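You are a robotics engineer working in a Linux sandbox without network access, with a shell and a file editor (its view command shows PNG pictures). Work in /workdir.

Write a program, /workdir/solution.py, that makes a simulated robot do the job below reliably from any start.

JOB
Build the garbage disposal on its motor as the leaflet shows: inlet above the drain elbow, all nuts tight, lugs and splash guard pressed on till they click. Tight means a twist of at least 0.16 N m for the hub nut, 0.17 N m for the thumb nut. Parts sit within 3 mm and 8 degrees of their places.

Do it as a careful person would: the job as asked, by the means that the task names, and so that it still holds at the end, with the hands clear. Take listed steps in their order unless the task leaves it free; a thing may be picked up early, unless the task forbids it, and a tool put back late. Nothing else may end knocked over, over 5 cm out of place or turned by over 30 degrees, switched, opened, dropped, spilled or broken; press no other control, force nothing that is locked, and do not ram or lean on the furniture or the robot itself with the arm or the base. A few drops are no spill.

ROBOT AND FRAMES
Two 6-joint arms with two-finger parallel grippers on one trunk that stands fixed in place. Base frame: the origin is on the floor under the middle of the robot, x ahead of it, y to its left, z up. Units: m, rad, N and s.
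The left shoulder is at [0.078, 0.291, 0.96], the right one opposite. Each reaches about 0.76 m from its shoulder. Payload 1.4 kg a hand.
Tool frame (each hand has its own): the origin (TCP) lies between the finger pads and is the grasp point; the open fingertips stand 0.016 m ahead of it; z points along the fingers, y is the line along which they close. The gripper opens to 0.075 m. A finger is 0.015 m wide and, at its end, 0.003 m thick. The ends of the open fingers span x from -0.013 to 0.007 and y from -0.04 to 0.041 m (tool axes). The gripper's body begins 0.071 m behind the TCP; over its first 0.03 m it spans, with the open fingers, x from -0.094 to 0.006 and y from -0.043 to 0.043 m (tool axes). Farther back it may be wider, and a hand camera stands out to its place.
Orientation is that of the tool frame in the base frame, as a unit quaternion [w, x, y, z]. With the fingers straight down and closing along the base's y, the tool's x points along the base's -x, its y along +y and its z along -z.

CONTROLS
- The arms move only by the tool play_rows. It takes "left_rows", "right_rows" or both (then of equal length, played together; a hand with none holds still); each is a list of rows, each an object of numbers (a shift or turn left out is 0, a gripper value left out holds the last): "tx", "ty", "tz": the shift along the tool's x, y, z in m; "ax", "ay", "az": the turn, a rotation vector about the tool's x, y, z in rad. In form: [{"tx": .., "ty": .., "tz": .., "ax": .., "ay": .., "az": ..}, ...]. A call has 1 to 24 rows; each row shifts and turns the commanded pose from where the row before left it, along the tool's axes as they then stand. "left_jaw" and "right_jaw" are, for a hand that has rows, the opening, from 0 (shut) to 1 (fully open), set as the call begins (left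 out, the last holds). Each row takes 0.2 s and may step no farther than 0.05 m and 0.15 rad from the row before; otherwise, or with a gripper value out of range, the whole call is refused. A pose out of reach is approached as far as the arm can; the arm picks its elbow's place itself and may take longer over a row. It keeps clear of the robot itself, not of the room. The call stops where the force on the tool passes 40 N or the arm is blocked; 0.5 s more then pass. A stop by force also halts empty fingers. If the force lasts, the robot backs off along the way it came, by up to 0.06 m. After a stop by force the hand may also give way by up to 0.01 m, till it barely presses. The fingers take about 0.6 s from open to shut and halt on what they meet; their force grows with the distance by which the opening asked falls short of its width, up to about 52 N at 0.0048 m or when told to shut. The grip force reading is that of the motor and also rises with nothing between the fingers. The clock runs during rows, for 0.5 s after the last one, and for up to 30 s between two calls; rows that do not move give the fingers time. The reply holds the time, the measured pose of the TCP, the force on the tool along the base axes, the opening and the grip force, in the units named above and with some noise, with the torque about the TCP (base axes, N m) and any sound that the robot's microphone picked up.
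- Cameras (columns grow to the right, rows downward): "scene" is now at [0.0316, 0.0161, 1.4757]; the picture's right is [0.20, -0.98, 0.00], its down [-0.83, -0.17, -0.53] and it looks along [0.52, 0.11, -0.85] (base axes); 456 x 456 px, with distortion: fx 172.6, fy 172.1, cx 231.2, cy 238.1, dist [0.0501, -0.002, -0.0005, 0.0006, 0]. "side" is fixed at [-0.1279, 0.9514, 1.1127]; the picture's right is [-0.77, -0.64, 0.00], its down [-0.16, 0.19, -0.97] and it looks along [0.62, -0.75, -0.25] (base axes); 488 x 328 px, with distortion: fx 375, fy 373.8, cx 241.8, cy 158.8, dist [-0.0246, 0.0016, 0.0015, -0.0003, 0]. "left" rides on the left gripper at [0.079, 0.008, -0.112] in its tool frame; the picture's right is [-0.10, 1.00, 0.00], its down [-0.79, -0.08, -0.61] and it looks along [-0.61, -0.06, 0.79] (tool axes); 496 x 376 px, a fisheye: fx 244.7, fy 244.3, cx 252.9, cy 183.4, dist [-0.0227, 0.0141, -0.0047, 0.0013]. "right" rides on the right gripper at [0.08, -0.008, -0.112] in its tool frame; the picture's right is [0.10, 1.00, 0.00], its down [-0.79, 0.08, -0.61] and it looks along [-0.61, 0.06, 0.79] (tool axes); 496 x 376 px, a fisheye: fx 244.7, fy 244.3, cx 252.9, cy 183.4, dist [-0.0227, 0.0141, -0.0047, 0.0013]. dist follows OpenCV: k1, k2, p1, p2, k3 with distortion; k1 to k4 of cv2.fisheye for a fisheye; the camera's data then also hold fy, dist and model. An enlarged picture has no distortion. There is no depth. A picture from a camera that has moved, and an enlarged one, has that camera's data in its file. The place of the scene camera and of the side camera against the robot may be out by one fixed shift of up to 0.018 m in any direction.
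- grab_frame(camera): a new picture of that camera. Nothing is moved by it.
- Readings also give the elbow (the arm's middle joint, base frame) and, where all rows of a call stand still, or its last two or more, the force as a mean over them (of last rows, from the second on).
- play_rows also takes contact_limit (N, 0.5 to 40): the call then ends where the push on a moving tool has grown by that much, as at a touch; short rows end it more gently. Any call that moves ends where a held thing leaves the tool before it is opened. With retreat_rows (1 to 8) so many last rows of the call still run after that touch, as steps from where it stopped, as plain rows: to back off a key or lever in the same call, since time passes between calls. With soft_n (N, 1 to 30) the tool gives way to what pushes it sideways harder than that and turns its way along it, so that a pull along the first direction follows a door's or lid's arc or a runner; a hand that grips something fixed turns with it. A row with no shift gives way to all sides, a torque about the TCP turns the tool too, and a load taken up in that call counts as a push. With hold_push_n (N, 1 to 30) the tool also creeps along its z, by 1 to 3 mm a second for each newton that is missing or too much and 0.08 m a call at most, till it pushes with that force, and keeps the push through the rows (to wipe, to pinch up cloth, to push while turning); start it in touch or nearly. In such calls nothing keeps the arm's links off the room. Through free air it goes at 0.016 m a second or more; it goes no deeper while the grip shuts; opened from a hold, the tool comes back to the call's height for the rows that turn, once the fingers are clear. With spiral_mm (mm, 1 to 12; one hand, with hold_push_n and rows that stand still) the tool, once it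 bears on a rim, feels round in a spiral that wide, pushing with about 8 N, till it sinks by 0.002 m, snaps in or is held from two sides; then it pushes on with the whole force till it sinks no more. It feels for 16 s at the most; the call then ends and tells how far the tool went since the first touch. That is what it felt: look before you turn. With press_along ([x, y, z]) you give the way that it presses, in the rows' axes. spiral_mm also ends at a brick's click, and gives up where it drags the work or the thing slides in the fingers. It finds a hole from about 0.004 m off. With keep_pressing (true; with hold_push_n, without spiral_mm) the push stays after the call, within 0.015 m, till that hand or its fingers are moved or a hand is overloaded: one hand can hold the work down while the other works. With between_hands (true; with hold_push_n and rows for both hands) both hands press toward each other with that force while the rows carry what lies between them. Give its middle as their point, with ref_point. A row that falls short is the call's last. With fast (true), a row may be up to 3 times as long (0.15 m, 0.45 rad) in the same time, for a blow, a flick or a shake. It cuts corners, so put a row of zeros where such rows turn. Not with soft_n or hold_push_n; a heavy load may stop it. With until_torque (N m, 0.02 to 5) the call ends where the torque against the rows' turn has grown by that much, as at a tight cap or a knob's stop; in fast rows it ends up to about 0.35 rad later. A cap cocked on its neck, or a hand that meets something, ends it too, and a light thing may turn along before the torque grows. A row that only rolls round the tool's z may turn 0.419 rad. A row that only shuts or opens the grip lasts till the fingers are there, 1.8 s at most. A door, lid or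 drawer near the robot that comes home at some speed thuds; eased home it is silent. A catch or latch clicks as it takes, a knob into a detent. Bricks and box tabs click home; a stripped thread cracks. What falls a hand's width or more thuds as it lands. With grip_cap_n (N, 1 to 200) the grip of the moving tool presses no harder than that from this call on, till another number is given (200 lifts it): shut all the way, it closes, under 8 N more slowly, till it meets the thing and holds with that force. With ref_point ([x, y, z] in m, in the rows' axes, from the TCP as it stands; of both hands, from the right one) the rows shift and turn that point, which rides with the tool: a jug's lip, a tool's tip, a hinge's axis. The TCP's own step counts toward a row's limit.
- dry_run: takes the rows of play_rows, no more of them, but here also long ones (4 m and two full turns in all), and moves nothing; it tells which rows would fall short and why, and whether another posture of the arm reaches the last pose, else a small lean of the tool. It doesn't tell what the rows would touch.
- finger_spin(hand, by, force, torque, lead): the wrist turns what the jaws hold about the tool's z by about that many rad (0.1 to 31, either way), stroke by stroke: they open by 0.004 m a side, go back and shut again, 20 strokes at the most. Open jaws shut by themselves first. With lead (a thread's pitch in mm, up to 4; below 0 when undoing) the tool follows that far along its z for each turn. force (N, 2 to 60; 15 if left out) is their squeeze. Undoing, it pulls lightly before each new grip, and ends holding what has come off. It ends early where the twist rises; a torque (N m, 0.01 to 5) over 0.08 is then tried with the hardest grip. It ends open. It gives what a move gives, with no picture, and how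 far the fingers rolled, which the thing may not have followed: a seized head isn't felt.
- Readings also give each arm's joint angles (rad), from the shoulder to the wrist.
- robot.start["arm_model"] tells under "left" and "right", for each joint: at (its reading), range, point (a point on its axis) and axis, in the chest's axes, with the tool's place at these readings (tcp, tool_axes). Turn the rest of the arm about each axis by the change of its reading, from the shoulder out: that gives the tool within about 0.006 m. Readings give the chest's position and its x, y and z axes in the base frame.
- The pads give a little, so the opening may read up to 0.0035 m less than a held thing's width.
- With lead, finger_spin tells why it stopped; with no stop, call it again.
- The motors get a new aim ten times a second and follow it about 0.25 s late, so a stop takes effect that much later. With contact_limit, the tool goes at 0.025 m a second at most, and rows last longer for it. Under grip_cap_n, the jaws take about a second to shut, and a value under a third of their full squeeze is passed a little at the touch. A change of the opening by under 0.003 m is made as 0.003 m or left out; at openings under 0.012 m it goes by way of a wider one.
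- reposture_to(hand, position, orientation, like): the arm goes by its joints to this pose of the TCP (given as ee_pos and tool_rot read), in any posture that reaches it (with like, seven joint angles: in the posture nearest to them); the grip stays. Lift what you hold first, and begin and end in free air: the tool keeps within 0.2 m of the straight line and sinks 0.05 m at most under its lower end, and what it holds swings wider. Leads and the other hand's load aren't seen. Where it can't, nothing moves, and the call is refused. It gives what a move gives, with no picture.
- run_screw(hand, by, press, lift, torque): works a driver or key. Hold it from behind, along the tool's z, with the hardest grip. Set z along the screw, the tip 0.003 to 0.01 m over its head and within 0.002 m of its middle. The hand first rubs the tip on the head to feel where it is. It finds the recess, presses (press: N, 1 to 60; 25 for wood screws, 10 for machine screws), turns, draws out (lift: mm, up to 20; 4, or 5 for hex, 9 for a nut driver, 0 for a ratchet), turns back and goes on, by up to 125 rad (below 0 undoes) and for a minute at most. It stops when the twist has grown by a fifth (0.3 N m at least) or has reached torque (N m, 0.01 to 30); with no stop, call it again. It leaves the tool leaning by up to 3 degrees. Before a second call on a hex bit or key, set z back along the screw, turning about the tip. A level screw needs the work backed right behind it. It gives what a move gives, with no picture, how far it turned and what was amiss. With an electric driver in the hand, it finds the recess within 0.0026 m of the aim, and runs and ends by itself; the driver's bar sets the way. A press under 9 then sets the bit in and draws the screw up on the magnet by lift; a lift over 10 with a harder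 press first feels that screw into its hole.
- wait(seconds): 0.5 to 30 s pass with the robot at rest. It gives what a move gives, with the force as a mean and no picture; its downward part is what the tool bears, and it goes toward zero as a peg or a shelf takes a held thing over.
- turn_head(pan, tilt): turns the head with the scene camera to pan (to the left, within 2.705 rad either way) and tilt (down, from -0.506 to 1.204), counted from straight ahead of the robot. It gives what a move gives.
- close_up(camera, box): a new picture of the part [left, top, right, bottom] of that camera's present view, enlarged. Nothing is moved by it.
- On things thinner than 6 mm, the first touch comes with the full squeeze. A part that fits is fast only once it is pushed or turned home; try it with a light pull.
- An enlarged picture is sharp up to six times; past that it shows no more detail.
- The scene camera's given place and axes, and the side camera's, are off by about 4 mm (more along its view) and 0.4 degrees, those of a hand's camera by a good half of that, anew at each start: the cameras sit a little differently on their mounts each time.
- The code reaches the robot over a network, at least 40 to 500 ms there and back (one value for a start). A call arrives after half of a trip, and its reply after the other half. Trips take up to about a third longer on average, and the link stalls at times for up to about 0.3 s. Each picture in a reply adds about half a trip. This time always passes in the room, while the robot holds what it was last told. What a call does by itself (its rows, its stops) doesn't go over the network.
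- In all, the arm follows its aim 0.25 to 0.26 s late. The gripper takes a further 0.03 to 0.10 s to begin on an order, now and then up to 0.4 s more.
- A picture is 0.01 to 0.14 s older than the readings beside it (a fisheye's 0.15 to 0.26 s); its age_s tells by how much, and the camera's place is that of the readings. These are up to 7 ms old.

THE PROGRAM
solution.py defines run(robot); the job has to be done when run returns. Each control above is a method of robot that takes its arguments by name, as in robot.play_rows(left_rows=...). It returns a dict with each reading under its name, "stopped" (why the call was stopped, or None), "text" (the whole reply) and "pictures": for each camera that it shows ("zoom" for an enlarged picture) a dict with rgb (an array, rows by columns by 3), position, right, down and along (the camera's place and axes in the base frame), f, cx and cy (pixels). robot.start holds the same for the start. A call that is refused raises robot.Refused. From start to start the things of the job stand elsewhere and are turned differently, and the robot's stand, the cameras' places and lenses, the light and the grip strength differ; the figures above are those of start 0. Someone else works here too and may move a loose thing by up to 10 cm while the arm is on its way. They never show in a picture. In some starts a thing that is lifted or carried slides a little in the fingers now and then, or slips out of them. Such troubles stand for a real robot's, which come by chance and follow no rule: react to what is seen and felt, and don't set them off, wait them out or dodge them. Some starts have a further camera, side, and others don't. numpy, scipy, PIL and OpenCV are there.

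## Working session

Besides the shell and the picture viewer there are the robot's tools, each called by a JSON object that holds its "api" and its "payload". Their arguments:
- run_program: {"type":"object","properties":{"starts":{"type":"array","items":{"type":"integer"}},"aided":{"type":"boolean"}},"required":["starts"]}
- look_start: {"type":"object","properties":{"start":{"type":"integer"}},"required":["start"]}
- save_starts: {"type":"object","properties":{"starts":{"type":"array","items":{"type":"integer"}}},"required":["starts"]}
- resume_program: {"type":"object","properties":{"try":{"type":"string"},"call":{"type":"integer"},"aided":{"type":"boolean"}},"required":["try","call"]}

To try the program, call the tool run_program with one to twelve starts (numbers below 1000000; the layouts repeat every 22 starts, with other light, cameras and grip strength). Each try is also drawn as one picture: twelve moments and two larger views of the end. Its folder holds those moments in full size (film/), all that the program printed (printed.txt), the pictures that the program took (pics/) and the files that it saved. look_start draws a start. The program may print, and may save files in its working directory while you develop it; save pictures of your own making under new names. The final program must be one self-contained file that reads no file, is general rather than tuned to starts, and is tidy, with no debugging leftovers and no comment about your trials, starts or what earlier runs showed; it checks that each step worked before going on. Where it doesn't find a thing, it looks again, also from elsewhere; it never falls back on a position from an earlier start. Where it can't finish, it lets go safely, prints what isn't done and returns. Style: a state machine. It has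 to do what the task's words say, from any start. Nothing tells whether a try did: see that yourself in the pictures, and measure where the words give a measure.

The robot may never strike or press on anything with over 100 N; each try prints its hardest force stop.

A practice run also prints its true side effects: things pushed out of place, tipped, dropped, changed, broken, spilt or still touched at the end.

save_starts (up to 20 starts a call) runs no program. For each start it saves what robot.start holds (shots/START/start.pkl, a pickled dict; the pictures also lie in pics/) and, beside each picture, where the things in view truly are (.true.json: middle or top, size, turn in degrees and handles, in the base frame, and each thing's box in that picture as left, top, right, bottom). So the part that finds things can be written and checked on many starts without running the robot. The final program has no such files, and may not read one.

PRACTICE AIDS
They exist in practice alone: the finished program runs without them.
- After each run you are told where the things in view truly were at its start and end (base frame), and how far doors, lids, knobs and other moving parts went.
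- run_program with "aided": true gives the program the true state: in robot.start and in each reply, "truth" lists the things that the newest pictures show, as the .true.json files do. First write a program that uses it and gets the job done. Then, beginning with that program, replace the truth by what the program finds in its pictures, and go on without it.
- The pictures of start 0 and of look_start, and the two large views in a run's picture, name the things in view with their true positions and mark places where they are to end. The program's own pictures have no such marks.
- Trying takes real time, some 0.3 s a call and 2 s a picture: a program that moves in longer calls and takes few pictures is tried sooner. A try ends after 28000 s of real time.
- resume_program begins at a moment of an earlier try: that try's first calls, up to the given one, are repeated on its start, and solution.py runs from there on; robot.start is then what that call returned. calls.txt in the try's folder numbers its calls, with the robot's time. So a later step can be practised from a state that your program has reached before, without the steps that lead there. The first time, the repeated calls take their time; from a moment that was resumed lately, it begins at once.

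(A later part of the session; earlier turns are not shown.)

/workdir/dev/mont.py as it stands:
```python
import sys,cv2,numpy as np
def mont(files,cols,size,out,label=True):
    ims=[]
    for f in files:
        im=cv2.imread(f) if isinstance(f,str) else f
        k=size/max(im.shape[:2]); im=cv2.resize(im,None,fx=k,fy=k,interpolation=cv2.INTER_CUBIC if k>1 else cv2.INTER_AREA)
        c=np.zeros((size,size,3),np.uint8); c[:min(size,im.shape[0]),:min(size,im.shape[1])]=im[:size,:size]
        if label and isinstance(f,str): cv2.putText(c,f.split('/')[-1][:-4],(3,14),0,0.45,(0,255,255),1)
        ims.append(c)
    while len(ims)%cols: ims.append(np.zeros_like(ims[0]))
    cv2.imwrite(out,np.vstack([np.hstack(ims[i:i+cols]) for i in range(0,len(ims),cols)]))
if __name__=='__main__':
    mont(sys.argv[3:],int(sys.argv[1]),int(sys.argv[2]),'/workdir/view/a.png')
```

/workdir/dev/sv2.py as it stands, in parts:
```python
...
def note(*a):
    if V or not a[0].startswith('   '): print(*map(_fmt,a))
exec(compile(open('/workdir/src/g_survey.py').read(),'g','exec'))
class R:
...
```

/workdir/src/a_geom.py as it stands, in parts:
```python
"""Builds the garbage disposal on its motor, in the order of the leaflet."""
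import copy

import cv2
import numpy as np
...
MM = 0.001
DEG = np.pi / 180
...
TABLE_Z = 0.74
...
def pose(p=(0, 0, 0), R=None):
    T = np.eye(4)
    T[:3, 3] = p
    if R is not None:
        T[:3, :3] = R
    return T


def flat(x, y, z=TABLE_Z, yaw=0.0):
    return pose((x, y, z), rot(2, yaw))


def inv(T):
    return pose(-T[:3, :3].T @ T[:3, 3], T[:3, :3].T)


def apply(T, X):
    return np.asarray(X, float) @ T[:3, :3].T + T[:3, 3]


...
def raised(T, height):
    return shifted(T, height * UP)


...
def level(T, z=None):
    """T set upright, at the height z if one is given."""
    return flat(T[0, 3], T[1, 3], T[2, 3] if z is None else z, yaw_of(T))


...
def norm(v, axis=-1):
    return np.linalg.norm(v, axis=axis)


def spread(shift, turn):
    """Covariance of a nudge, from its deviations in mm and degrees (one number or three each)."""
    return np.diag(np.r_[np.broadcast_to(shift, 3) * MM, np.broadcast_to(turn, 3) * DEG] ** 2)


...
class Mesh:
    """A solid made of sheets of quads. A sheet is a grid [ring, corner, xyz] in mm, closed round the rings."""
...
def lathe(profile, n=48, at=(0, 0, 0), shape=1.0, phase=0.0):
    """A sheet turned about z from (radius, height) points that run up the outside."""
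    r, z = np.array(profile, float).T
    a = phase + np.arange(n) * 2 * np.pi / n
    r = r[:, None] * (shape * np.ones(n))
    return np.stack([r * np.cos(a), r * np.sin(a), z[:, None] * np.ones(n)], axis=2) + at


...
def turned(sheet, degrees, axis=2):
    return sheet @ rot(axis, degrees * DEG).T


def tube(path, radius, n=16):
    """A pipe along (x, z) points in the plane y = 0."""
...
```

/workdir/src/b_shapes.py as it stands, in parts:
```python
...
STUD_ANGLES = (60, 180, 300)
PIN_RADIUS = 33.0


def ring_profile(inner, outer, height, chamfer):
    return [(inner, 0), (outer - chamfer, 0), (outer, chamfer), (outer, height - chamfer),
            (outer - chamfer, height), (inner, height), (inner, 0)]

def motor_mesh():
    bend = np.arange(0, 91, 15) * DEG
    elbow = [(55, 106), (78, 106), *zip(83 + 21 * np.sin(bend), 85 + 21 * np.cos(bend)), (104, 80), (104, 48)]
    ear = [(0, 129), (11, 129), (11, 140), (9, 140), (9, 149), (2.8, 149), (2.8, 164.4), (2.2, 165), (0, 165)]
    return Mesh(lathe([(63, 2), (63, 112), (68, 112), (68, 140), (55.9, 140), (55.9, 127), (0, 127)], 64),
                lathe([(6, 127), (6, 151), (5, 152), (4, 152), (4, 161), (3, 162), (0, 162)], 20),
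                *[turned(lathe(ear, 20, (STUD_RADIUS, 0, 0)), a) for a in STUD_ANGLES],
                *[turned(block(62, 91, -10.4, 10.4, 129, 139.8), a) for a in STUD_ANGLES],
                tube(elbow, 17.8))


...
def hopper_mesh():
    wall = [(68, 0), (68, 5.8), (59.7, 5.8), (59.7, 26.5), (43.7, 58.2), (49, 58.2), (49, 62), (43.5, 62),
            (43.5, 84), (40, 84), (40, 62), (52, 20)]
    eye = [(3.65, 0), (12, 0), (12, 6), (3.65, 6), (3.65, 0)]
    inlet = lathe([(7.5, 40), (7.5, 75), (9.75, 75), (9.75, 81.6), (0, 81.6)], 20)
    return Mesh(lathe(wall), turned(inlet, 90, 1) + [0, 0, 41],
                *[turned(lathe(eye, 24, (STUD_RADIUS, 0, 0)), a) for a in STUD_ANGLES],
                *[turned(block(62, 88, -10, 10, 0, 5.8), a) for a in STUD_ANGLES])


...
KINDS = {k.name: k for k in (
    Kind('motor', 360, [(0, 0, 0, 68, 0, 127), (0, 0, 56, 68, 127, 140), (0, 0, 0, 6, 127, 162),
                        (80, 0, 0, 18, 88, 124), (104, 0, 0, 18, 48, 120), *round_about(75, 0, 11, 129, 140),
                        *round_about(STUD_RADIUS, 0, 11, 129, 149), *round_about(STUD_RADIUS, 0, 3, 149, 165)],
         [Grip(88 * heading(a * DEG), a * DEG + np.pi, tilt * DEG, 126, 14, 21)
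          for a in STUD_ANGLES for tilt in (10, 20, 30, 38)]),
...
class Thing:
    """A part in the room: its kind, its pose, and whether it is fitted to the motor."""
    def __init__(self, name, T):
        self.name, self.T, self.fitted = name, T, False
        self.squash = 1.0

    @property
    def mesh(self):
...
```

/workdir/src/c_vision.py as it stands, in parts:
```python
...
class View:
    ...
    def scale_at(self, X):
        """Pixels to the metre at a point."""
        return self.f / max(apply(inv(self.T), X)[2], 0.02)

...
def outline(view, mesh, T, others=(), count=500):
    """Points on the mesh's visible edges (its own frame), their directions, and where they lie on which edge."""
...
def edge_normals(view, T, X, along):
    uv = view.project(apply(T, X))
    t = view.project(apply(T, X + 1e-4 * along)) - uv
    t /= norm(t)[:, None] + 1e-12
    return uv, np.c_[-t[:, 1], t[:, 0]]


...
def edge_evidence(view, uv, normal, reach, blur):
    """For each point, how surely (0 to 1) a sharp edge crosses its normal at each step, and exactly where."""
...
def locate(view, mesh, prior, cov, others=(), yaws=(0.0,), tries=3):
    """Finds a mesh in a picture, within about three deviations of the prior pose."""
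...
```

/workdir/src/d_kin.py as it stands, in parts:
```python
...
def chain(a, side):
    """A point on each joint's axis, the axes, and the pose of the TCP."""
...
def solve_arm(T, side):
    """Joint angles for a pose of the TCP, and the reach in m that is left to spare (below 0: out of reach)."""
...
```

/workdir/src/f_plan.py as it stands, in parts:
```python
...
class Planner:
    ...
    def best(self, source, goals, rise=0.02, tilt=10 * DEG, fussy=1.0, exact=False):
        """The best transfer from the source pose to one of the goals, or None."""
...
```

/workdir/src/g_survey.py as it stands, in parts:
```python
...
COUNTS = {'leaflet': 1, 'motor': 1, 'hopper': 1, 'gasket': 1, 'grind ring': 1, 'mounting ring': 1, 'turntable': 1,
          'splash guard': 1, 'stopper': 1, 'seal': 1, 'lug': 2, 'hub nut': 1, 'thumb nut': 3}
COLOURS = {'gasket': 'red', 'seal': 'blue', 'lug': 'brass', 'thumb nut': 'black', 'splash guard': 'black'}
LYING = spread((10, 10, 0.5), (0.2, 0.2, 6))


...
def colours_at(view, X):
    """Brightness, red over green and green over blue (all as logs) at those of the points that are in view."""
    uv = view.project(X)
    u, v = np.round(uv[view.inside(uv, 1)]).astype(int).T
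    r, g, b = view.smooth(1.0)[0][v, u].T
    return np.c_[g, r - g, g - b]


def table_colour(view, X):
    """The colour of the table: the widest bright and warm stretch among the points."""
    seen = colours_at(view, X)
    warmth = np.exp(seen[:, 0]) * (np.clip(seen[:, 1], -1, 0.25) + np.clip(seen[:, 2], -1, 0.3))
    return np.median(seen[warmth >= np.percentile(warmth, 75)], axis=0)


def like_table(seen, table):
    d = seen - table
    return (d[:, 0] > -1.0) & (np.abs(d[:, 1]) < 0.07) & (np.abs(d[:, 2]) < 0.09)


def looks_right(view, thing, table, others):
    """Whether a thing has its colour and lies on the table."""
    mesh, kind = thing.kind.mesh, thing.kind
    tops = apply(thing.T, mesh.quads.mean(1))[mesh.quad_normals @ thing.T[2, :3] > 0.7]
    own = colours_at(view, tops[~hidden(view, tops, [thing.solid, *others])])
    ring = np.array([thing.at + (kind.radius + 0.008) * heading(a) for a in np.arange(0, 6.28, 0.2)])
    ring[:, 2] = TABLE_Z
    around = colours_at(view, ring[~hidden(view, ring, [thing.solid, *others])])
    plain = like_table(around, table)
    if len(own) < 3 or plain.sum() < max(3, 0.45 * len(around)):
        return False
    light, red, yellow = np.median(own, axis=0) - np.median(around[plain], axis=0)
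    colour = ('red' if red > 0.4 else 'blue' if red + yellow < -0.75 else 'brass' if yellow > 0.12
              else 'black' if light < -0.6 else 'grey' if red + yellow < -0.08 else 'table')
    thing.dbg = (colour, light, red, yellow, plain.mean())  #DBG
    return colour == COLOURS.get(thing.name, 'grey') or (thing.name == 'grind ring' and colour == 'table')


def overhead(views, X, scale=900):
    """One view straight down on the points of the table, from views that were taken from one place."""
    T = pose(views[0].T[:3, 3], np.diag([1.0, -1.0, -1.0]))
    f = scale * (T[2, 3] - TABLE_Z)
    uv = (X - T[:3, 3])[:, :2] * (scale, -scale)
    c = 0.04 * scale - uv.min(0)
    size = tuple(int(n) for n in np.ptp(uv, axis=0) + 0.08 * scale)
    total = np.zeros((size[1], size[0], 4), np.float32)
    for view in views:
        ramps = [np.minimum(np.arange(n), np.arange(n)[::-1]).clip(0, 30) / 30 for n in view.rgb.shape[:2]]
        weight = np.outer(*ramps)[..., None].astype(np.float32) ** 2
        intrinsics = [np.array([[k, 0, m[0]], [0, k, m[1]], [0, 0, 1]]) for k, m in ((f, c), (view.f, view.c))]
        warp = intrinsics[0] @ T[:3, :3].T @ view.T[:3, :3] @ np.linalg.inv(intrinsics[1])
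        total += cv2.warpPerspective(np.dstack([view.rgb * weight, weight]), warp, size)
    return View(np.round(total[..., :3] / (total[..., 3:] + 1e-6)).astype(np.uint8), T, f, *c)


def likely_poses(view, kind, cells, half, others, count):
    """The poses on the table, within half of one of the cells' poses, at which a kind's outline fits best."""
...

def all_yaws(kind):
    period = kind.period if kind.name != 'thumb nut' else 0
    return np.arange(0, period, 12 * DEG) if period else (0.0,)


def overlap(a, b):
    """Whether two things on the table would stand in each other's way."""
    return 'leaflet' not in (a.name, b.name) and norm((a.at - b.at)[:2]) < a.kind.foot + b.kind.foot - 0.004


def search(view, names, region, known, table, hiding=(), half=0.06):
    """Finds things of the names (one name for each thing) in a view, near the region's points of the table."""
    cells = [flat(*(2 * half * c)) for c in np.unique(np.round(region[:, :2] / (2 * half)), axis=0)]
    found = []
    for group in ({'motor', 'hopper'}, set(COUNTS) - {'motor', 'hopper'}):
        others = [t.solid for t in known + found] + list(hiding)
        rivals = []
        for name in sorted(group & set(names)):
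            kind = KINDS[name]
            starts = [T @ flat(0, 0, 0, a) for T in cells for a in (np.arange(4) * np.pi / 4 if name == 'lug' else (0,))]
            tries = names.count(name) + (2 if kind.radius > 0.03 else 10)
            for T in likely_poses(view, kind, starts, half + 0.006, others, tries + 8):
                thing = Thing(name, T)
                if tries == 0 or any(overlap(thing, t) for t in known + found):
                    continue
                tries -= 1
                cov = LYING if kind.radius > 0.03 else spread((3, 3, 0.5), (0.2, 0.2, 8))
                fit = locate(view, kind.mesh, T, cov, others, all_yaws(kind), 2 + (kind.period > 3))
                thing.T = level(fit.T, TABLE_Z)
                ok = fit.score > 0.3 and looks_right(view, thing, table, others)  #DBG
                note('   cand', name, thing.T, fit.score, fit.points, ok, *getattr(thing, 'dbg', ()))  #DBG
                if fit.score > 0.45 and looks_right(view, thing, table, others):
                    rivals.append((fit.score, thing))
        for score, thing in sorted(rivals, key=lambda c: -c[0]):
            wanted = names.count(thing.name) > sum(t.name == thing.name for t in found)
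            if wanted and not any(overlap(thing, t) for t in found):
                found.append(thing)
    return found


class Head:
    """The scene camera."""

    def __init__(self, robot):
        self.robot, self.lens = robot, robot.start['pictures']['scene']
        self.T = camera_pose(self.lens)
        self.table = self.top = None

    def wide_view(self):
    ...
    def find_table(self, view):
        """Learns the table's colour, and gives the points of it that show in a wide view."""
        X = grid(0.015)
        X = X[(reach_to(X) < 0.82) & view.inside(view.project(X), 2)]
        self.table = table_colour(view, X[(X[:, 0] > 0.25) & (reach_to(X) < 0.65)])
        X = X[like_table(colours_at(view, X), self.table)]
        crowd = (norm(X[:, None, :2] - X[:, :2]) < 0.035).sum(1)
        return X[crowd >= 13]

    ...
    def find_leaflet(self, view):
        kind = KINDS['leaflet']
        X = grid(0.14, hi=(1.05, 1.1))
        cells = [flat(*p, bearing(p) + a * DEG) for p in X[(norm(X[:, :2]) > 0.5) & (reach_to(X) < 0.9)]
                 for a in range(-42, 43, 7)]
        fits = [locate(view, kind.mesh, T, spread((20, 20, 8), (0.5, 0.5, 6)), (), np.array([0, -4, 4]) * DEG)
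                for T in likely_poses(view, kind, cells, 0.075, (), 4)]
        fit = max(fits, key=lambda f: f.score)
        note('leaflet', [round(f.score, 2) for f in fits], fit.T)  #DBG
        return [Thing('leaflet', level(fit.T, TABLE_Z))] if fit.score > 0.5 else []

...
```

View /workdir/view/a.png

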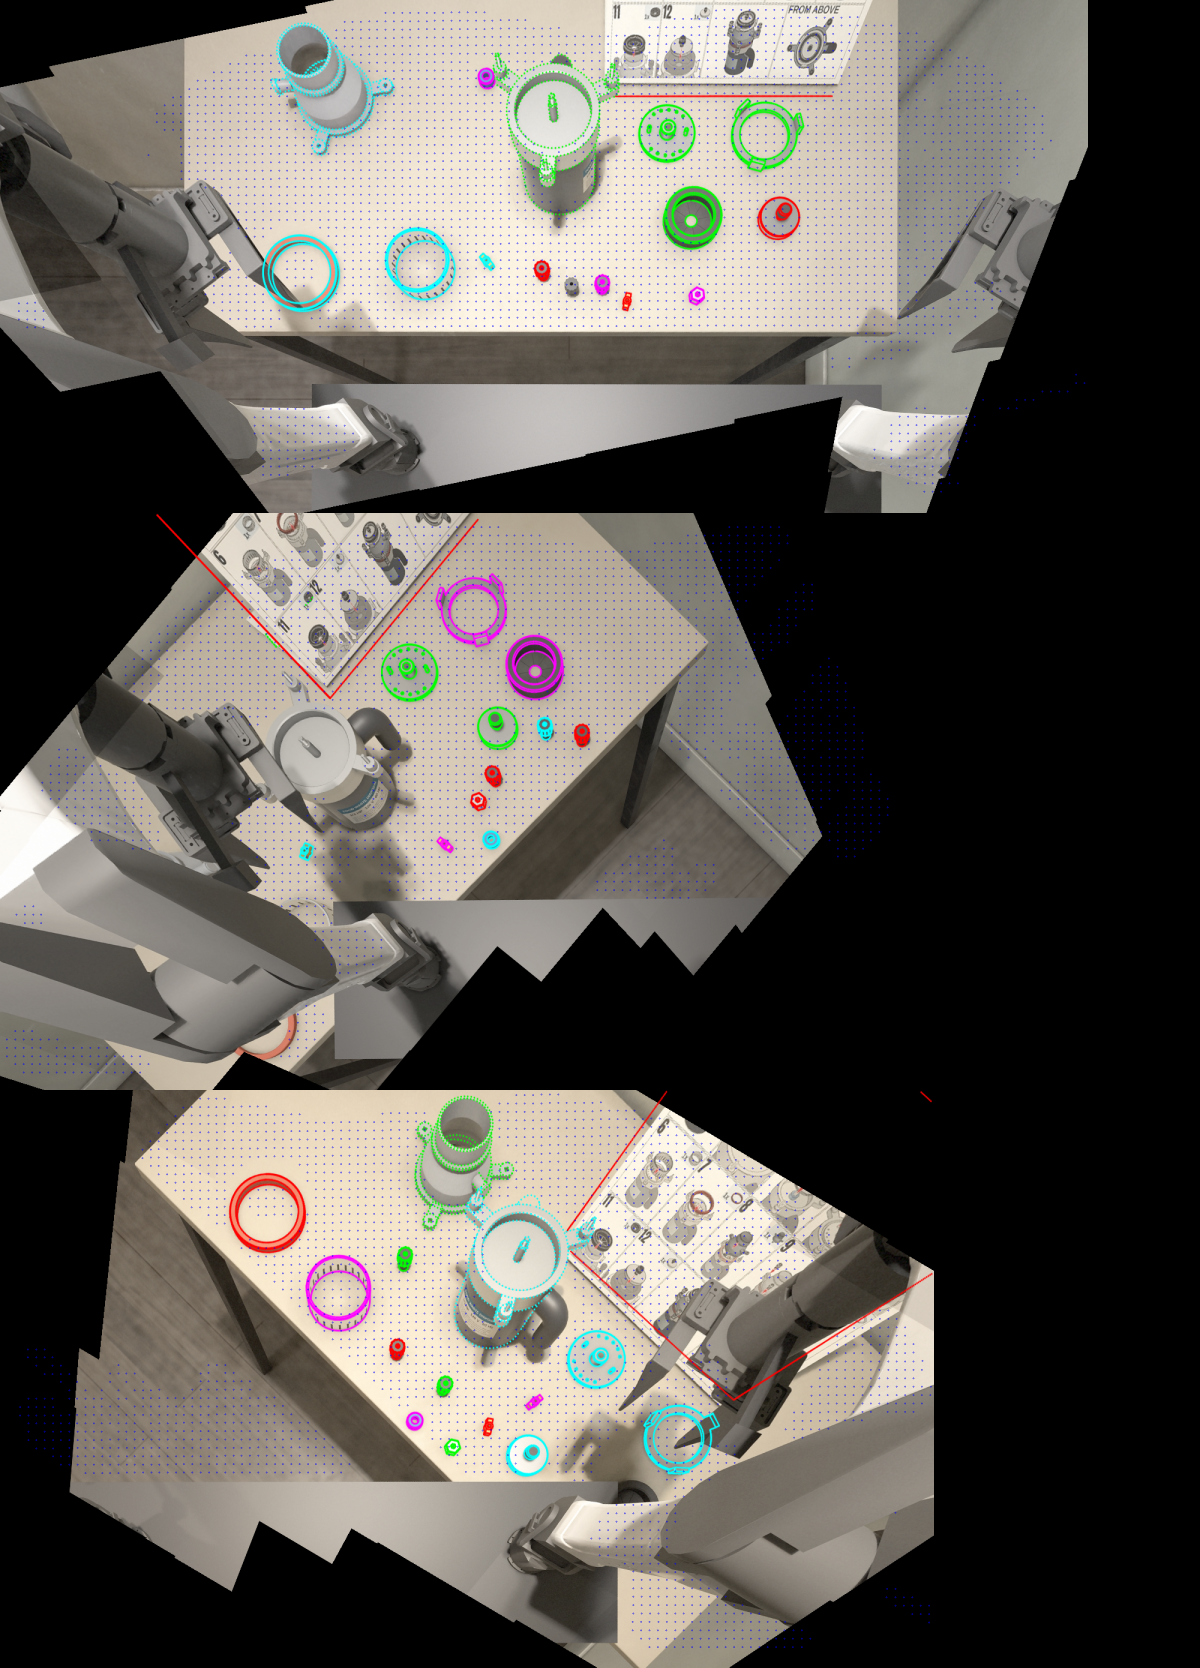

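```bash
cd /workdir; ls runs/031_start15/pics | grep scene.png | tr '\n' ' '; python3 dev/mont.py 3 440 $(ls runs/031_start15/pics/*scene.png | sed -n 3p) $(ls runs/031_start17/pics/*scene.png | sed -n 4p) $(ls runs/031_start21/pics/*scene.png | sed -n 4p)
```

```text
000_scene.png 003_scene.png 026_scene.png 030_scene.png 
```

View /workdir/view/a.png

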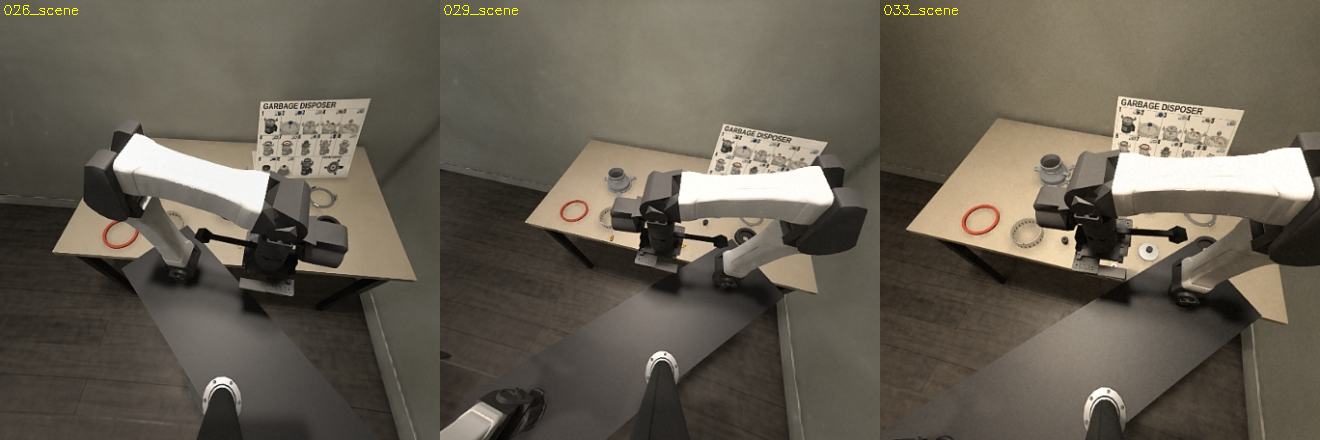

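```bash
cd /workdir; python3 - <<'E'
p='src/b_shapes.py';s=open(p).read()
s=s.replace("""PIN_RADIUS = 33.0
""","""PIN_RADIUS = 33.0
BEND = np.arange(0, 91, 15) * DEG
ELBOW = tube([(55, 106), (78, 106), *zip(83 + 21 * np.sin(BEND), 85 + 21 * np.cos(BEND)), (104, 80), (104, 48)], 17.8)
INLET = turned(lathe([(7.5, 40), (7.5, 75), (9.75, 75), (9.75, 81.6), (0, 81.6)], 20), 90, 1) + [0, 0, 41]
PIPES = {'motor': Mesh(ELBOW), 'hopper': Mesh(INLET)}
""")
s=s.replace("""    bend = np.arange(0, 91, 15) * DEG
    elbow = [(55, 106), (78, 106), *zip(83 + 21 * np.sin(bend), 85 + 21 * np.cos(bend)), (104, 80), (104, 48)]
""","").replace("tube(elbow, 17.8))","ELBOW)")
s=s.replace("""    inlet = lathe([(7.5, 40), (7.5, 75), (9.75, 75), (9.75, 81.6), (0, 81.6)], 20)
""","").replace("turned(inlet, 90, 1) + [0, 0, 41],\n                *","INLET,\n                *")
s=s.replace("""        self.squash = 1.0

""","""        self.squash, self.sureness = 1.0, 0.0

""")
open(p,'w').write(s)
p='src/g_survey.py';s=open(p).read()
a=s.index("    light, red, yellow = np.median(own");b=s.index("def overhead")
s=s[:a]+'''    light, red, yellow = np.median(own, axis=0) - np.median(around[plain], axis=0)
    thing.dbg = (light, red, yellow, plain.mean())  #DBG
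    plain = -0.6 < red + yellow < 0.06
    return {'gasket': red > 0.35, 'seal': red + yellow < -0.6, 'lug': yellow > 0.1,
            'thumb nut': plain and light < -0.4, 'splash guard': plain and light < -0.5,
            'hub nut': plain and light > -0.5 and red + yellow < -0.04}.get(thing.name, plain and light > -0.65)


def face(view, thing, others):
    """Turns the motor or the hopper to that one of its three like headings in which its pipe shows best."""
    poses, gains = [thing.T @ flat(0, 0, 0, k * 120 * DEG) for k in range(3)], []
    for T in poses:
        X, along = outline(view, PIPES[thing.name], T, [(thing.kind.mesh, T), *others], 2000)[:2]
        gain = 0.0
        if len(X):
            evidence, place = edge_evidence(view, *edge_normals(view, T, X, along), 5, 1.0)
            gain = ((evidence * np.exp(-0.5 * (place / 2) ** 2)).max(1) - 0.4).sum() / view.scale_at(thing.at) / MM
        gains.append(gain)
    gains[0] += thing.sureness
    note('face', thing.name, *gains)  #DBG
    thing.T, thing.sureness = poses[int(np.argmax(gains))], np.diff(np.sort(gains))[1]


'''+s[b:]
s=s.replace("""COLOURS = {'gasket': 'red', 'seal': 'blue', 'lug': 'brass', 'thumb nut': 'black', 'splash guard': 'black'}
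""","")
a=s.index("def all_yaws");b=s.index("class Head")
s=s[:a]+'''def all_yaws(kind):
    period = 120 * DEG if kind.name in PIPES else kind.period
    return np.arange(0, period - 1e-6, 12 * DEG) if period else (0.0,)


def overlap(a, b):
    """Whether two things on the table would stand in each other's way."""
    if b.name == 'leaflet':
        x, y, _ = apply(inv(b.T), a.at)
        return abs(y) < 0.21 and -a.kind.foot < x < 0.2
    return norm((a.at - b.at)[:2]) < a.kind.foot + b.kind.foot - 0.004


def search(view, names, region, known, table, hiding=(), half=0.06):
    """Finds things of the names (one name for each thing) in a view, near the region's points of the table."""
    cells = [flat(*(2 * half * c)) for c in np.unique(np.round(region[:, :2] / (2 * half)), axis=0)]
    found = []
    for group in (set(PIPES), set(COUNTS) - set(PIPES)):
        others = [t.solid for t in known + found] + list(hiding)
        rivals = []
        for name in sorted(group & set(names)):
            kind = KINDS[name]
            big = kind.radius > 0.03
            starts = [T @ flat(0, 0, 0, a * DEG) for T in cells for a in ((0, 45, 90, 135) if name == 'lug' else (0,))]
            things = [Thing(name, T) for T in likely_poses(view, kind, starts, half + 0.006, others, 12 if big else 60)]
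            likely = (t for t in things
                      if not any(overlap(t, u) for u in known + found) and looks_right(view, t, table, others))
            for thing in itertools.islice(likely, names.count(name) + (2 if big else 4)):
                cov = spread((10, 10, 0.5) if big else (3, 3, 0.5), (0.2, 0.2, 7))
                fit = locate(view, kind.mesh, thing.T, cov, others, all_yaws(kind))
                thing.T = level(fit.T, TABLE_Z)
                whole = len(outline(view, kind.mesh, fit.T)[0])
                ok = looks_right(view, thing, table, others)  #DBG
                note('   cand', name, thing.T, fit.score, fit.points, whole, ok, *getattr(thing, 'dbg', ()))  #DBG
                if fit.score > 0.52 and fit.points > 0.55 * whole and looks_right(view, thing, table, others):
                    rivals.append((fit.score, thing))
        for score, thing in sorted(rivals, key=lambda c: -c[0]):
            wanted = names.count(thing.name) > sum(t.name == thing.name for t in found)
            if wanted and not any(overlap(thing, t) for t in found):
                found.append(thing)
    return found


'''+s[b:]
s=s.replace("""LYING = spread((10, 10, 0.5), (0.2, 0.2, 6))
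""","")
s=s.replace("Thing('leaflet', level(fit.T, TABLE_Z))","Thing('leaflet', fit.T)")
s=s.replace("""            thing.T = level(fit.T, TABLE_Z)
""","""            thing.T = level(fit.T, TABLE_Z)
""")
s=s.rstrip('\n')+"""
            if thing.name in PIPES:
                face(view, thing, others)
"""
s=s.replace("X = X[like_table(colours_at(view, X), self.table)]","seen = colours_at(view, X)\n        X = X[like_table(seen, self.table) & (seen[:, 0] > self.table[0] - 0.7)]")
open(p,'w').write(s)
p='src/a_geom.py';s=open(p).read()
s=s.replace("import copy\n","import copy\nimport itertools\n");open(p,'w').write(s)
E
sed -i "s/\[round(f.score, 2) for f in fits\]/*[f.score for f in fits]/" src/g_survey.py
python3 dev/sv2.py 0,2,3,7,11,15,17,21 v > /tmp/o.txt; grep -v '   cand' /tmp/o.txt | cut -c1-330; grep cand /tmp/o.txt | grep True | awk '{k=$2; if($3!~/^\(/) k=k $3; n=NF; s=$(n-7); print k, s, $(n-3), $(n-2)+$(n-1)}' | sort | awk '{a[$1]=a[$1] " " $2 "/" $3 "/" $4} END{for(k in a) print k, a[k]}'
```

```text
#### start 0
leaflet 0.51 0.97 0.46 0.61 (732 -224 762 y-0)
straighten -15.01 0.45 0.05
face motor 18.14 -44.18 -22.32
face hopper 36.21 -18.18 -23.94
tiles 13 (1799, 855, 3) t 2.7 0.5 11.3 0.9 missing []
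shift [3.94 5.3 ] motor -0.6,-1.0,-1; hoppe 3.2,-2.5,-0; seal 0.2,-1.1,-0; lug 0.1,0.1,1; lug 0.5,0.0,1; turnt -1.6,-0.2,-1; hub n -1.7,0.1,-3; mount -2.7,0.5,-1; stopp -2.0,0.7,0; grind 1.7,-0.5,-0; thumb 0.0,-0.0,15; thumb -0.1,0.2,15; thumb 0.6,0.0,-13; splas -1.3,0.1,0; gaske 1.7,-0.4,0;
#### start 2
leaflet 0.92 0.99 0.62 0.32 (680 50 754 y-7)
straighten -7.83 -0.20 -0.33
face hopper 30.19 -22.86 -31.93
face motor -10.28 -46.33 69.69
tiles 8 (1273, 760, 3) t 2.4 0.3 8.5 0.8 missing ['gasket']
shift [13.48 -9.01] hoppe 2.6,-2.7,-0; motor -0.4,-0.0,-0; seal 2.0,-0.9,-0; stopp -0.9,0.0,0; turnt 0.7,-1.0,-0; lug -0.1,0.1,-1; mount 0.1,-1.3,0; thumb -0.5,0.9,-13; thumb -0.4,0.8,-15; thumb -1.0,0.3,-12; lug 1.4,-1.0,-1; splas -1.8,0.3,0; grind 0.3,-0.8,-0; hub n 254.8,338.7,-4;
#### start 3
leaflet 0.98 0.75 0.97 0.49 (-180 -628 740 y-75)
straighten -8.86 -0.29 0.05
face motor 18.67 -40.17 -43.80
face hopper -7.49 29.02 1.88
tiles 8 (1246, 544, 3) t 2.1 0.2 7.7 0.9 missing []
shift [-6.16  0.12] motor 0.3,-0.7,-0; hoppe 3.1,-1.9,-1; seal 0.9,0.2,-0; turnt -0.8,-0.4,-0; hub n 0.9,-0.3,2; mount -1.9,0.1,1; lug -0.0,-0.2,-1; stopp 0.5,0.1,-0; lug -0.9,-0.3,1; gaske 2.2,0.3,-0; grind 1.9,0.9,0; thumb 0.0,0.3,14; thumb -0.1,0.3,-14; splas -1.5,-0.2,0; thumb -0.0,0.0,13;
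#### start 7
leaflet 0.98 0.60 0.54 0.56 (731 -61 754 y-4)
straighten -4.65 -0.02 0.27
face hopper -9.70 -24.59 32.21
face motor -12.08 -24.77 68.22
tiles 11 (1597, 801, 3) t 2.3 0.4 9.7 0.8 missing ['seal']
shift [-10.65   7.74] hoppe 1.6,0.7,-1; motor 0.0,-0.9,-0; lug -0.5,0.2,-0; stopp -0.3,-0.7,0; lug 0.5,0.5,-1; mount -1.9,-0.0,-0; hub n -0.0,-0.3,6; turnt -0.6,-0.4,0; grind 0.9,0.4,0; thumb -0.3,-1.1,13; thumb 0.8,0.3,13; thumb 0.2,0.0,14; splas -1.4,-0.3,0; gaske 1.6,0.2,-0;
#### start 11
leaflet 0.97 0.59 0.71 0.97 (679 126 756 y3)
straighten -6.94 -0.09 0.13
face motor -9.97 -43.90 64.71
face hopper 14.46 -30.31 -12.56
tiles 16 (1772, 963, 3) t 2.4 0.7 12.2 0.7 missing ['gasket', 'lug']
shift [-6.39  8.68] motor 1.3,-0.2,-1; hoppe -1.5,0.1,0; seal 0.4,0.6,-0; stopp -0.3,-1.0,-0; mount -0.4,-0.6,0; hub n 0.0,-0.0,-4; turnt 0.4,-0.8,-0; lug -0.1,0.0,0; thumb 0.6,0.0,12; thumb 1.0,0.8,15; splas -0.6,-0.9,0; thumb -0.0,1.1,11; grind 1.0,1.6,0;
#### start 15
leaflet 0.95 0.58 0.55 0.64 (732 382 757 y51)
straighten -13.25 0.56 0.20
face motor -3.35 -19.90 64.57
tiles 10 (1489, 962, 3) t 2.2 0.4 8.7 0.5 missing ['hopper', 'gasket', 'grind ring']
shift [-9.11 11.49] motor -1.1,-2.2,1; seal 1.0,-1.9,0; lug 0.4,-1.6,1; hub n 0.8,-1.1,0; turnt -0.8,0.4,0; mount -1.4,2.4,0; lug -0.9,-1.8,0; thumb 1.2,-0.4,14; thumb 0.1,0.7,14; stopp -0.1,0.4,0; splas -0.3,1.0,-0; thumb 0.6,0.5,-14;
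#### start 17
leaflet 0.65 0.66 0.55 0.66 (536 -189 747 y-45)
straighten -0.35 -0.28 0.26
tiles 9 (1205, 963, 3) t 2.1 0.3 6.6 0.2 missing ['motor', 'hopper', 'mounting ring', 'turntable', 'splash guard', 'stopper', 'hub nut']
shift [-5.74  0.75] seal -0.1,0.5,-0; lug -1.0,-1.7,2; gaske -1.3,1.3,0; lug 1.0,2.1,0; thumb 0.1,-0.5,-14; thumb 0.3,-1.0,-13; thumb -0.5,-3.7,-14; grind 1.5,1.5,0;
#### start 21
leaflet 0.49 0.66 0.51 0.68 (483 -577 734 y-43)
straighten -16.94 0.52 0.26
face motor -31.33 65.61 -11.66
face hopper -26.18 24.46 -10.34
tiles 9 (1313, 963, 3) t 2.2 0.4 9.3 0.6 missing ['mounting ring', 'splash guard']
shift [-12.52   7.24] motor -0.9,0.0,-0; hoppe 0.8,0.6,0; seal 0.3,0.4,-0; lug 0.5,0.0,-1; hub n 0.0,-0.8,0; stopp -0.3,-0.6,0; lug -0.8,-0.5,-1; gaske -1.2,0.0,-0; thumb 0.5,-0.1,-10; turnt 0.4,-0.4,0; grind 0.1,-0.2,0; thumb -0.0,0.0,14; thumb -0.1,0.1,-13;
hubnut  0.36/-0.49/-0.06 0.38/-0.13/-0.04 0.40/-0.01/-0.13 0.44/-0.17/-0.14 0.47/-0.18/-0.08 0.48/-0.11/-0.1 0.50/-0.12/-0.16 0.51/-0.19/-0.06 0.52/-0.07/-0.22 0.52/-0.17/-0.07 0.53/-0.06/-0.22 0.53/-0.07/-0.21 0.54/-0.07/-0.22 0.54/-0.08/-0.22 0.55/-0.03/-0.22 0.55/-0.05/-0.24 0.56/-0.05/-0.22 0.56/-0.10/-0.22 0.57/-0.16/-0.09 0.57/-0.32/-0.16 0.59/-0.02/-0.22 0.59/-0.08/-0.22 0.59/-0.09/-0.21 0.59/-0.18/-0.18 0.61/-0.09/-0.2 0.64/-0.02/-0.24 0.77/0.07/-0.16 0.81/0.15/-0.25 0.81/0.21/-0.18 0.81/0.31/-0.23 0.82/0.07/-0.14 0.83/0.17/-0.17
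hopper  0.00/0.27/-0.1 0.16/-0.52/-0.01 0.22/-0.44/0.01 0.24/-0.04/0 0.26/-0.02/0 0.26/-0.03/-0.01 0.26/-0.32/-0.08 0.27/-0.07/0 0.28/-0.07/-0.01 0.29/-0.02/-0.15 0.29/-0.05/-0.01 0.29/-0.35/0 0.30/-0.27/0.01 0.31/-0.09/0.02 0.33/-0.00/-0.1 0.34/-0.21/0.01 0.37/-0.07/-0.05 0.55/-0.18/-0.21 0.68/-0.16/-0.22 0.69/-0.18/-0.22 0.71/-0.20/-0.22 0.72/-0.15/-0.22 0.76/-0.12/-0.23
splashguard  0.22/-0.60/-0.15 0.27/-0.79/-0.12 0.33/-0.54/-0.07 0.36/-1.13/-0.06 0.39/-0.63/-0.15 0.40/-0.64/-0.05 0.43/-0.65/-0.02 0.68/-0.91/-0.14 0.70/-0.91/-0.15 0.70/-0.91/-0.16 0.71/-0.93/-0.15 0.72/-0.92/-0.14 0.72/-0.93/-0.16
motor  0.14/-0.54/-0.09 0.26/0.88/0.01 0.27/-0.28/-0.12 0.32/-0.60/-0.17 0.55/-0.15/-0.14 0.64/-0.15/-0.14 0.71/-0.15/-0.15 0.71/-0.17/-0.14 0.71/-0.20/-0.17 0.73/-0.16/-0.16 0.76/-0.20/-0.13
gasket  0.60/-0.70/0.76 0.68/-0.76/0.78 0.74/-0.68/0.82 0.76/-0.70/0.82 0.84/-0.62/0.8
lug  0.73/-0.54/0.81 0.76/-0.32/0.82 0.78/-0.15/0.77 0.78/-0.28/0.76 0.80/-0.10/0.55 0.80/-0.22/0.75 0.80/-0.42/0.8 0.81/-0.22/0.75 0.81/-0.28/0.78 0.82/-0.22/0.77 0.83/-0.06/0.5 0.84/-0.10/0.74 0.86/-0.03/0.37 0.86/-0.03/0.55 0.88/-0.00/0.74 0.88/-0.09/0.73
turntable  0.33/-0.59/-0.14 0.40/0.15/0.03 0.41/-0.10/0 0.41/-0.27/0 0.44/0.11/0 0.46/-0.35/0.06 0.50/0.02/0.01 0.50/0.07/0 0.50/0.07/0 0.51/0.05/-0.01 0.51/0.06/0 0.54/-0.07/-0.02 0.72/-0.20/-0.13 0.80/-0.32/-0.17 0.81/-0.19/-0.13 0.81/-0.23/-0.13 0.81/-0.24/-0.14 0.82/-0.17/-0.16 0.83/-0.26/-0.13 0.84/-0.25/-0.14
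stopper  0.20/-0.32/-0.04 0.28/-0.09/-0.12 0.29/-0.32/-0.07 0.36/-0.40/-0.12 0.36/0.09/0 0.43/-0.05/-0.04 0.47/-0.04/-0.02 0.47/-0.04/-0.02 0.48/-0.04/-0.01 0.48/-0.05/-0.01 0.48/-0.07/-0.13 0.49/-0.41/0 0.50/-0.24/0 0.73/-0.21/-0.16 0.74/-0.33/-0.15 0.78/-0.19/-0.15 0.79/-0.06/-0.17 0.82/-0.17/-0.17 0.83/-0.17/-0.16 0.86/-0.06/-0.16
grindring  0.28/-0.09/0 0.29/-0.10/0.01 0.36/-0.19/-0.01 0.36/-0.32/-0.15 0.37/-0.21/0 0.39/-0.27/0 0.39/-0.29/-0.01 0.39/-0.54/-0.01 0.40/-0.29/-0.06 0.42/-0.36/-0.01 0.43/-0.40/-0.14 0.43/-0.45/-0.15 0.44/-0.29/-0.13 0.45/-0.16/-0.16 0.62/-0.08/-0.11 0.64/0.07/-0.08 0.70/-0.13/-0.09 0.70/-0.14/-0.09 0.71/-0.06/-0.1 0.72/-0.06/-0.1 0.74/-0.03/-0.1 0.74/-0.14/-0.08 0.75/-0.06/-0.09
thumbnut  0.31/-0.77/-0.03 0.31/-1.05/-0.09 0.34/-2.34/-0.06 0.35/-0.97/-0.03 0.35/-1.31/-0.17 0.36/-0.69/0.02 0.38/-0.66/-0.02 0.38/-0.72/-0.04 0.38/-0.82/0 0.39/-0.47/-0.07 0.39/-1.47/-0.06 0.42/-0.82/-0.1 0.44/-0.84/-0.03 0.45/-0.74/0.02 0.47/-0.64/-0.08 0.49/-0.73/-0.06 0.49/-0.95/0 0.52/-0.91/-0.01 0.53/-0.67/-0.02 0.55/-0.51/-0.08 0.55/-0.86/0.02 0.56/-0.53/0.06 0.59/-0.48/-0.15 0.59/-0.53/-0.15 0.63/-0.52/-0.16 0.69/-1.20/-0.1 0.70/-0.71/-0.13 0.70/-0.89/-0.17 0.72/-0.63/-0.16 0.72/-0.72/-0.12 0.72/-0.89/-0.18 0.72/-0.91/-0.17 0.73/-0.60/-0.14 0.73/-0.65/-0.14 0.73/-0.67/-0.14 0.73/-0.75/-0.16 0.73/-0.77/-0.17 0.73/-0.89/-0.18 0.74/-0.62/-0.15 0.74/-0.72/-0.14 0.74/-0.78/-0.17 0.74/-0.82/-0.17 0.74/-0.89/-0.18 0.75/-0.61/-0.16 0.75/-0.70/-0.15 0.76/-0.44/-0.03 0.76/-0.60/-0.15 0.76/-0.67/-0.16 0.76/-1.32/-0.14 0.77/-0.55/-0.16 0.77/-0.60/-0.02 0.77/-0.65/-0.16
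seal  0.84/-0.40/-1.03 0.85/-0.34/-0.9 0.86/-0.37/-1.04 0.89/-0.36/-0.97 0.90/-0.35/-0.89 0.90/-0.36/-0.97 0.90/-0.36/-0.99
mountingring  0.32/-0.02/0 0.32/-0.03/0 0.32/-0.05/0 0.33/-0.02/0 0.33/-0.03/0 0.33/-0.06/0 0.37/-0.12/-0.02 0.45/-0.42/-0.03 0.46/-0.07/0 0.51/-0.23/-0.12 0.53/-0.17/-0.04 0.57/-0.17/-0.05 0.60/-0.13/-0.01 0.61/-0.15/-0.01 0.62/-0.14/-0.01 0.62/-0.16/-0.02 0.75/-0.19/-0.13 0.80/-0.15/-0.16 0.81/-0.29/-0.15 0.81/-0.35/-0.14 0.81/-0.41/-0.15 0.82/-0.28/-0.15
```

```bash
cd /workdir; cat runs/030*/log.txt | cut -c1-170 | head -20; grep -A1 play_rows runs/030*/spy.txt | tail -14 | cut -c1-420; grep -e push -e SAID -e 'sink' runs/020*/log.txt | cut -c1-250
```

```text
458 779 assembly 0.733 260 [0.7 0.4 1.0 | 0.6 0.4 0.1]
459 781 travel left 3 (400.5 297.9 1018.3 y-0 l165.0) [-0.8 0.5 -0.1 | -0.2 0.5 0.2]
461 785 over [0.6 -1.0 5.7 | 0.0 -0.1 -0.1]
463 787 press 0.01 [0.4 -0.1 -0.3 | -0.0 -1.5 -0.1] [1.87, -0.18, 6.04] 0.0749 [([0.389, 0.297, 0.97], [0.96, 0.98], -19.0, 0)]
465 789 press 0.02 [0.5 -0.1 -0.8 | -0.0 -2.3 -0.1] [2.52, -0.29, 11.31] 0.0749 [([0.389, 0.297, 0.97], [0.96, 0.98], -19.0, 0)]
467 791 press 0.03 [0.5 -0.3 -1.4 | -0.1 -3.4 -0.1] [0.95, -0.47, 16.53] 0.0749 [([0.389, 0.297, 0.97], [0.959, 0.98], -19.0, 1)]
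469 793 press 0.04 [0.5 -0.4 -2.0 | -0.1 -4.6 -0.1] [-2.04, -0.31, 19.05] 0.0749 [([0.389, 0.297, 0.969], [0.958, 0.981], -19.0, 1)]
470 795 HEARD snap
471 795 press 0.048 [-0.4 -0.5 -2.8 | 0.1 -5.1 0.0] [-3.6, -0.69, 22.88] 0.0749 [([0.389, 0.297, 0.969], [0.959, 0.979], -19.0, 0)]
472 795 assembly 0.568 222 [1.5 0.4 -2.0 | 0.3 0.8 0.2]
474 798 assembly 0.65 232 [0.5 1.4 -0.5 | 0.3 0.3 0.1]
474 798 [([0.389, 0.297, 0.969], [0.959, 0.979], -19.0, 0)]
464 play_rows {'left_rows': 5} 
    t: 789.2; left_ee_pos: [0.4021, 0.2975, 0.9937]; left_tool_rot: [0.131, -0.022, 0.991, 0.009]; left_force: [1.8, 0.3, 11.7]; left_mean force: [2.52, -0.29, 11.31]; left_ft_torque: [0.07, -0.01, 0.0]; left_finger_gap: 0.0749; left_finger_force: 0.1; left_joint angles: [0.014, 0.194, 0.0, 1.546, 1.14, 1.597, 0.056]; left_elbow: [0.131, 0.2992, 1.2189]; right_ee_pos: [0.1976, -0.3965, 0.9965]; right_tool_rot: [-0.00
--
466 play_rows {'left_rows': 5} 
    t: 791.3; left_ee_pos: [0.4022, 0.2973, 0.993]; left_tool_rot: [0.14, -0.022, 0.99, 0.008]; left_force: [0.7, -0.6, 16.2]; left_mean force: [0.95, -0.47, 16.53]; left_ft_torque: [0.03, -0.01, 0.02]; left_finger_gap: 0.0749; left_finger_force: 0.2; left_joint angles: [0.014, 0.176, 0.0, 1.573, 1.114, 1.599, 0.056]; left_elbow: [0.1261, 0.2991, 1.2201]; right_ee_pos: [0.1976, -0.3965, 0.9965]; right_tool_rot: [-0.0
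--
468 play_rows {'left_rows': 5} 
    t: 793.3; left_ee_pos: [0.4022, 0.2972, 0.9922]; left_tool_rot: [0.151, -0.022, 0.988, 0.008]; left_force: [-2.7, -0.3, 18.4]; left_mean force: [-2.04, -0.31, 19.05]; left_ft_torque: [0.02, -0.04, 0.03]; left_finger_gap: 0.0749; left_finger_force: 0.2; left_joint angles: [0.014, 0.155, 0.0, 1.602, 1.082, 1.599, 0.056]; left_elbow: [0.1209, 0.299, 1.221]; right_ee_pos: [0.1976, -0.3965, 0.9965]; right_tool_rot: [-
--
470 play_rows {'left_rows': 5} 
    t: 795.3; left_ee_pos: [0.4014, 0.2972, 0.9913]; left_tool_rot: [0.155, -0.023, 0.988, 0.009]; left_force: [-4.2, 0.3, 21.5]; left_mean force: [-3.6, -0.69, 22.88]; left_ft_torque: [0.21, -0.01, 0.07]; left_finger_gap: 0.0749; left_finger_force: 0.1; left_joint angles: [0.014, 0.143, 0.0, 1.621, 1.066, 1.599, 0.056]; left_elbow: [0.117, 0.299, 1.221]; right_ee_pos: [0.1976, -0.3965, 0.9965]; right_tool_rot: [-0.0
--
473 play_rows {'left_rows': 4} 
    t: 797.7; left_ee_pos: [0.4004, 0.2981, 1.0258]; left_tool_rot: [0.115, -0.023, 0.993, 0.01]; left_force: [-6.7, -0.1, -5.6]; left_ft_torque: [0.07, -0.1, 0.04]; left_finger_gap: 0.0749; left_finger_force: 0.0; left_joint angles: [0.012, 0.234, 0.0, 1.365, 1.311, 1.599, 0.056]; left_elbow: [0.1409, 0.2991, 1.2169]; right_ee_pos: [0.1976, -0.3965, 0.9965]; right_tool_rot: [-0.006, 0.288, 0.958, -0.009]; right_forc
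141 193   sink to -3 [0.2 -0.0 0.5 | -0.1 -0.4 -0.0] [0.0, -0.3, 1.8]
142 193 SAID {'stopped': None}
143 196 SAID {'stopped': None}
143 196 push 8 [1.7 0.1 -2.3 | -0.1 -1.0 -0.2] [6.7, -2.0, 8.6]
145 199 SAID {'stopped': None}
145 199 push 16 [2.2 0.5 -3.8 | 0.4 -2.1 -0.6] [4.9, -3.3, 14.3]
147 202 SAID {'stopped': None, 'heard': 'snap'}
147 202 push 28 [1.0 1.6 -7.5 | 0.7 -2.7 -1.1] [5.0, -5.8, 24.1]
148 202 == CHECKPOINT pushed real 201 cpu 5
```

```bash
cd /workdir; cat > dev/k1.py <<'E'
from lib import *
import re
rows=[]
for l in open(glob.glob('/workdir/runs/030*/spy.txt')[0]):
    m=re.search(r'left_ee_pos: (\[.*?\]); left_tool_rot: (\[.*?\]); left_force: (\[.*?\]).*?left_ft_torque: (\[.*?\])',l)
    if m: rows.append([np.array(json.loads(g)) for g in m.groups()])
P=[pose(p,Rotation.from_quat([*q[1:],q[0]]).as_matrix()) for p,q,f,t in rows]
for i,d in zip(range(3,8),(.01,.02,.03,.04,.048)):
    a=solve_arm(P[i],1)[0];c=solve_arm(raised(P[2],-.0057-d),1)[0]
    pts,ax,T=chain(a,1);J=np.r_[np.cross(ax,T[:3,3]-pts).T,ax.T];tau=J.T@np.r_[rows[i][2],rows[i][3]]
    print(d,(a-c)*100,tau,tau/(a-c))
E
python3 dev/k1.py
```

```text
0.01 [ 0.3  -2.14 -1.03  0.74 -0.16 -0.11] [-0.43 -1.68 -1.81 -0.48 -0.13  0.05] [-144.15   78.78  175.97  -64.65   81.48  -46.54]
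0.02 [ 0.27 -3.37 -3.16  2.7  -0.11 -0.1 ] [ 0.11 -3.72 -3.59 -0.68  0.14 -0.03] [  39.21  110.32  113.41  -25.09 -133.38   32.53]
0.03 [ 0.28 -5.14 -4.59  4.07 -0.25 -0.11] [-0.18 -5.21 -4.64 -0.57 -0.03  0.03] [-65.04 101.38 101.2  -14.1   13.95 -28.29]
0.04 [ 0.21 -7.47 -5.24  4.84 -0.15 -0.08] [-0.08 -6.06 -4.6   0.07  0.01  0.02] [-38.13  81.03  87.78   1.41  -6.42 -31.16]
0.048 [ 0.1  -8.8  -6.41  6.56  0.14  0.18] [ 0.16 -7.05 -5.13  0.33  0.31 -0.03] [160.45  80.06  80.07   5.08 230.35 -16.33]
```

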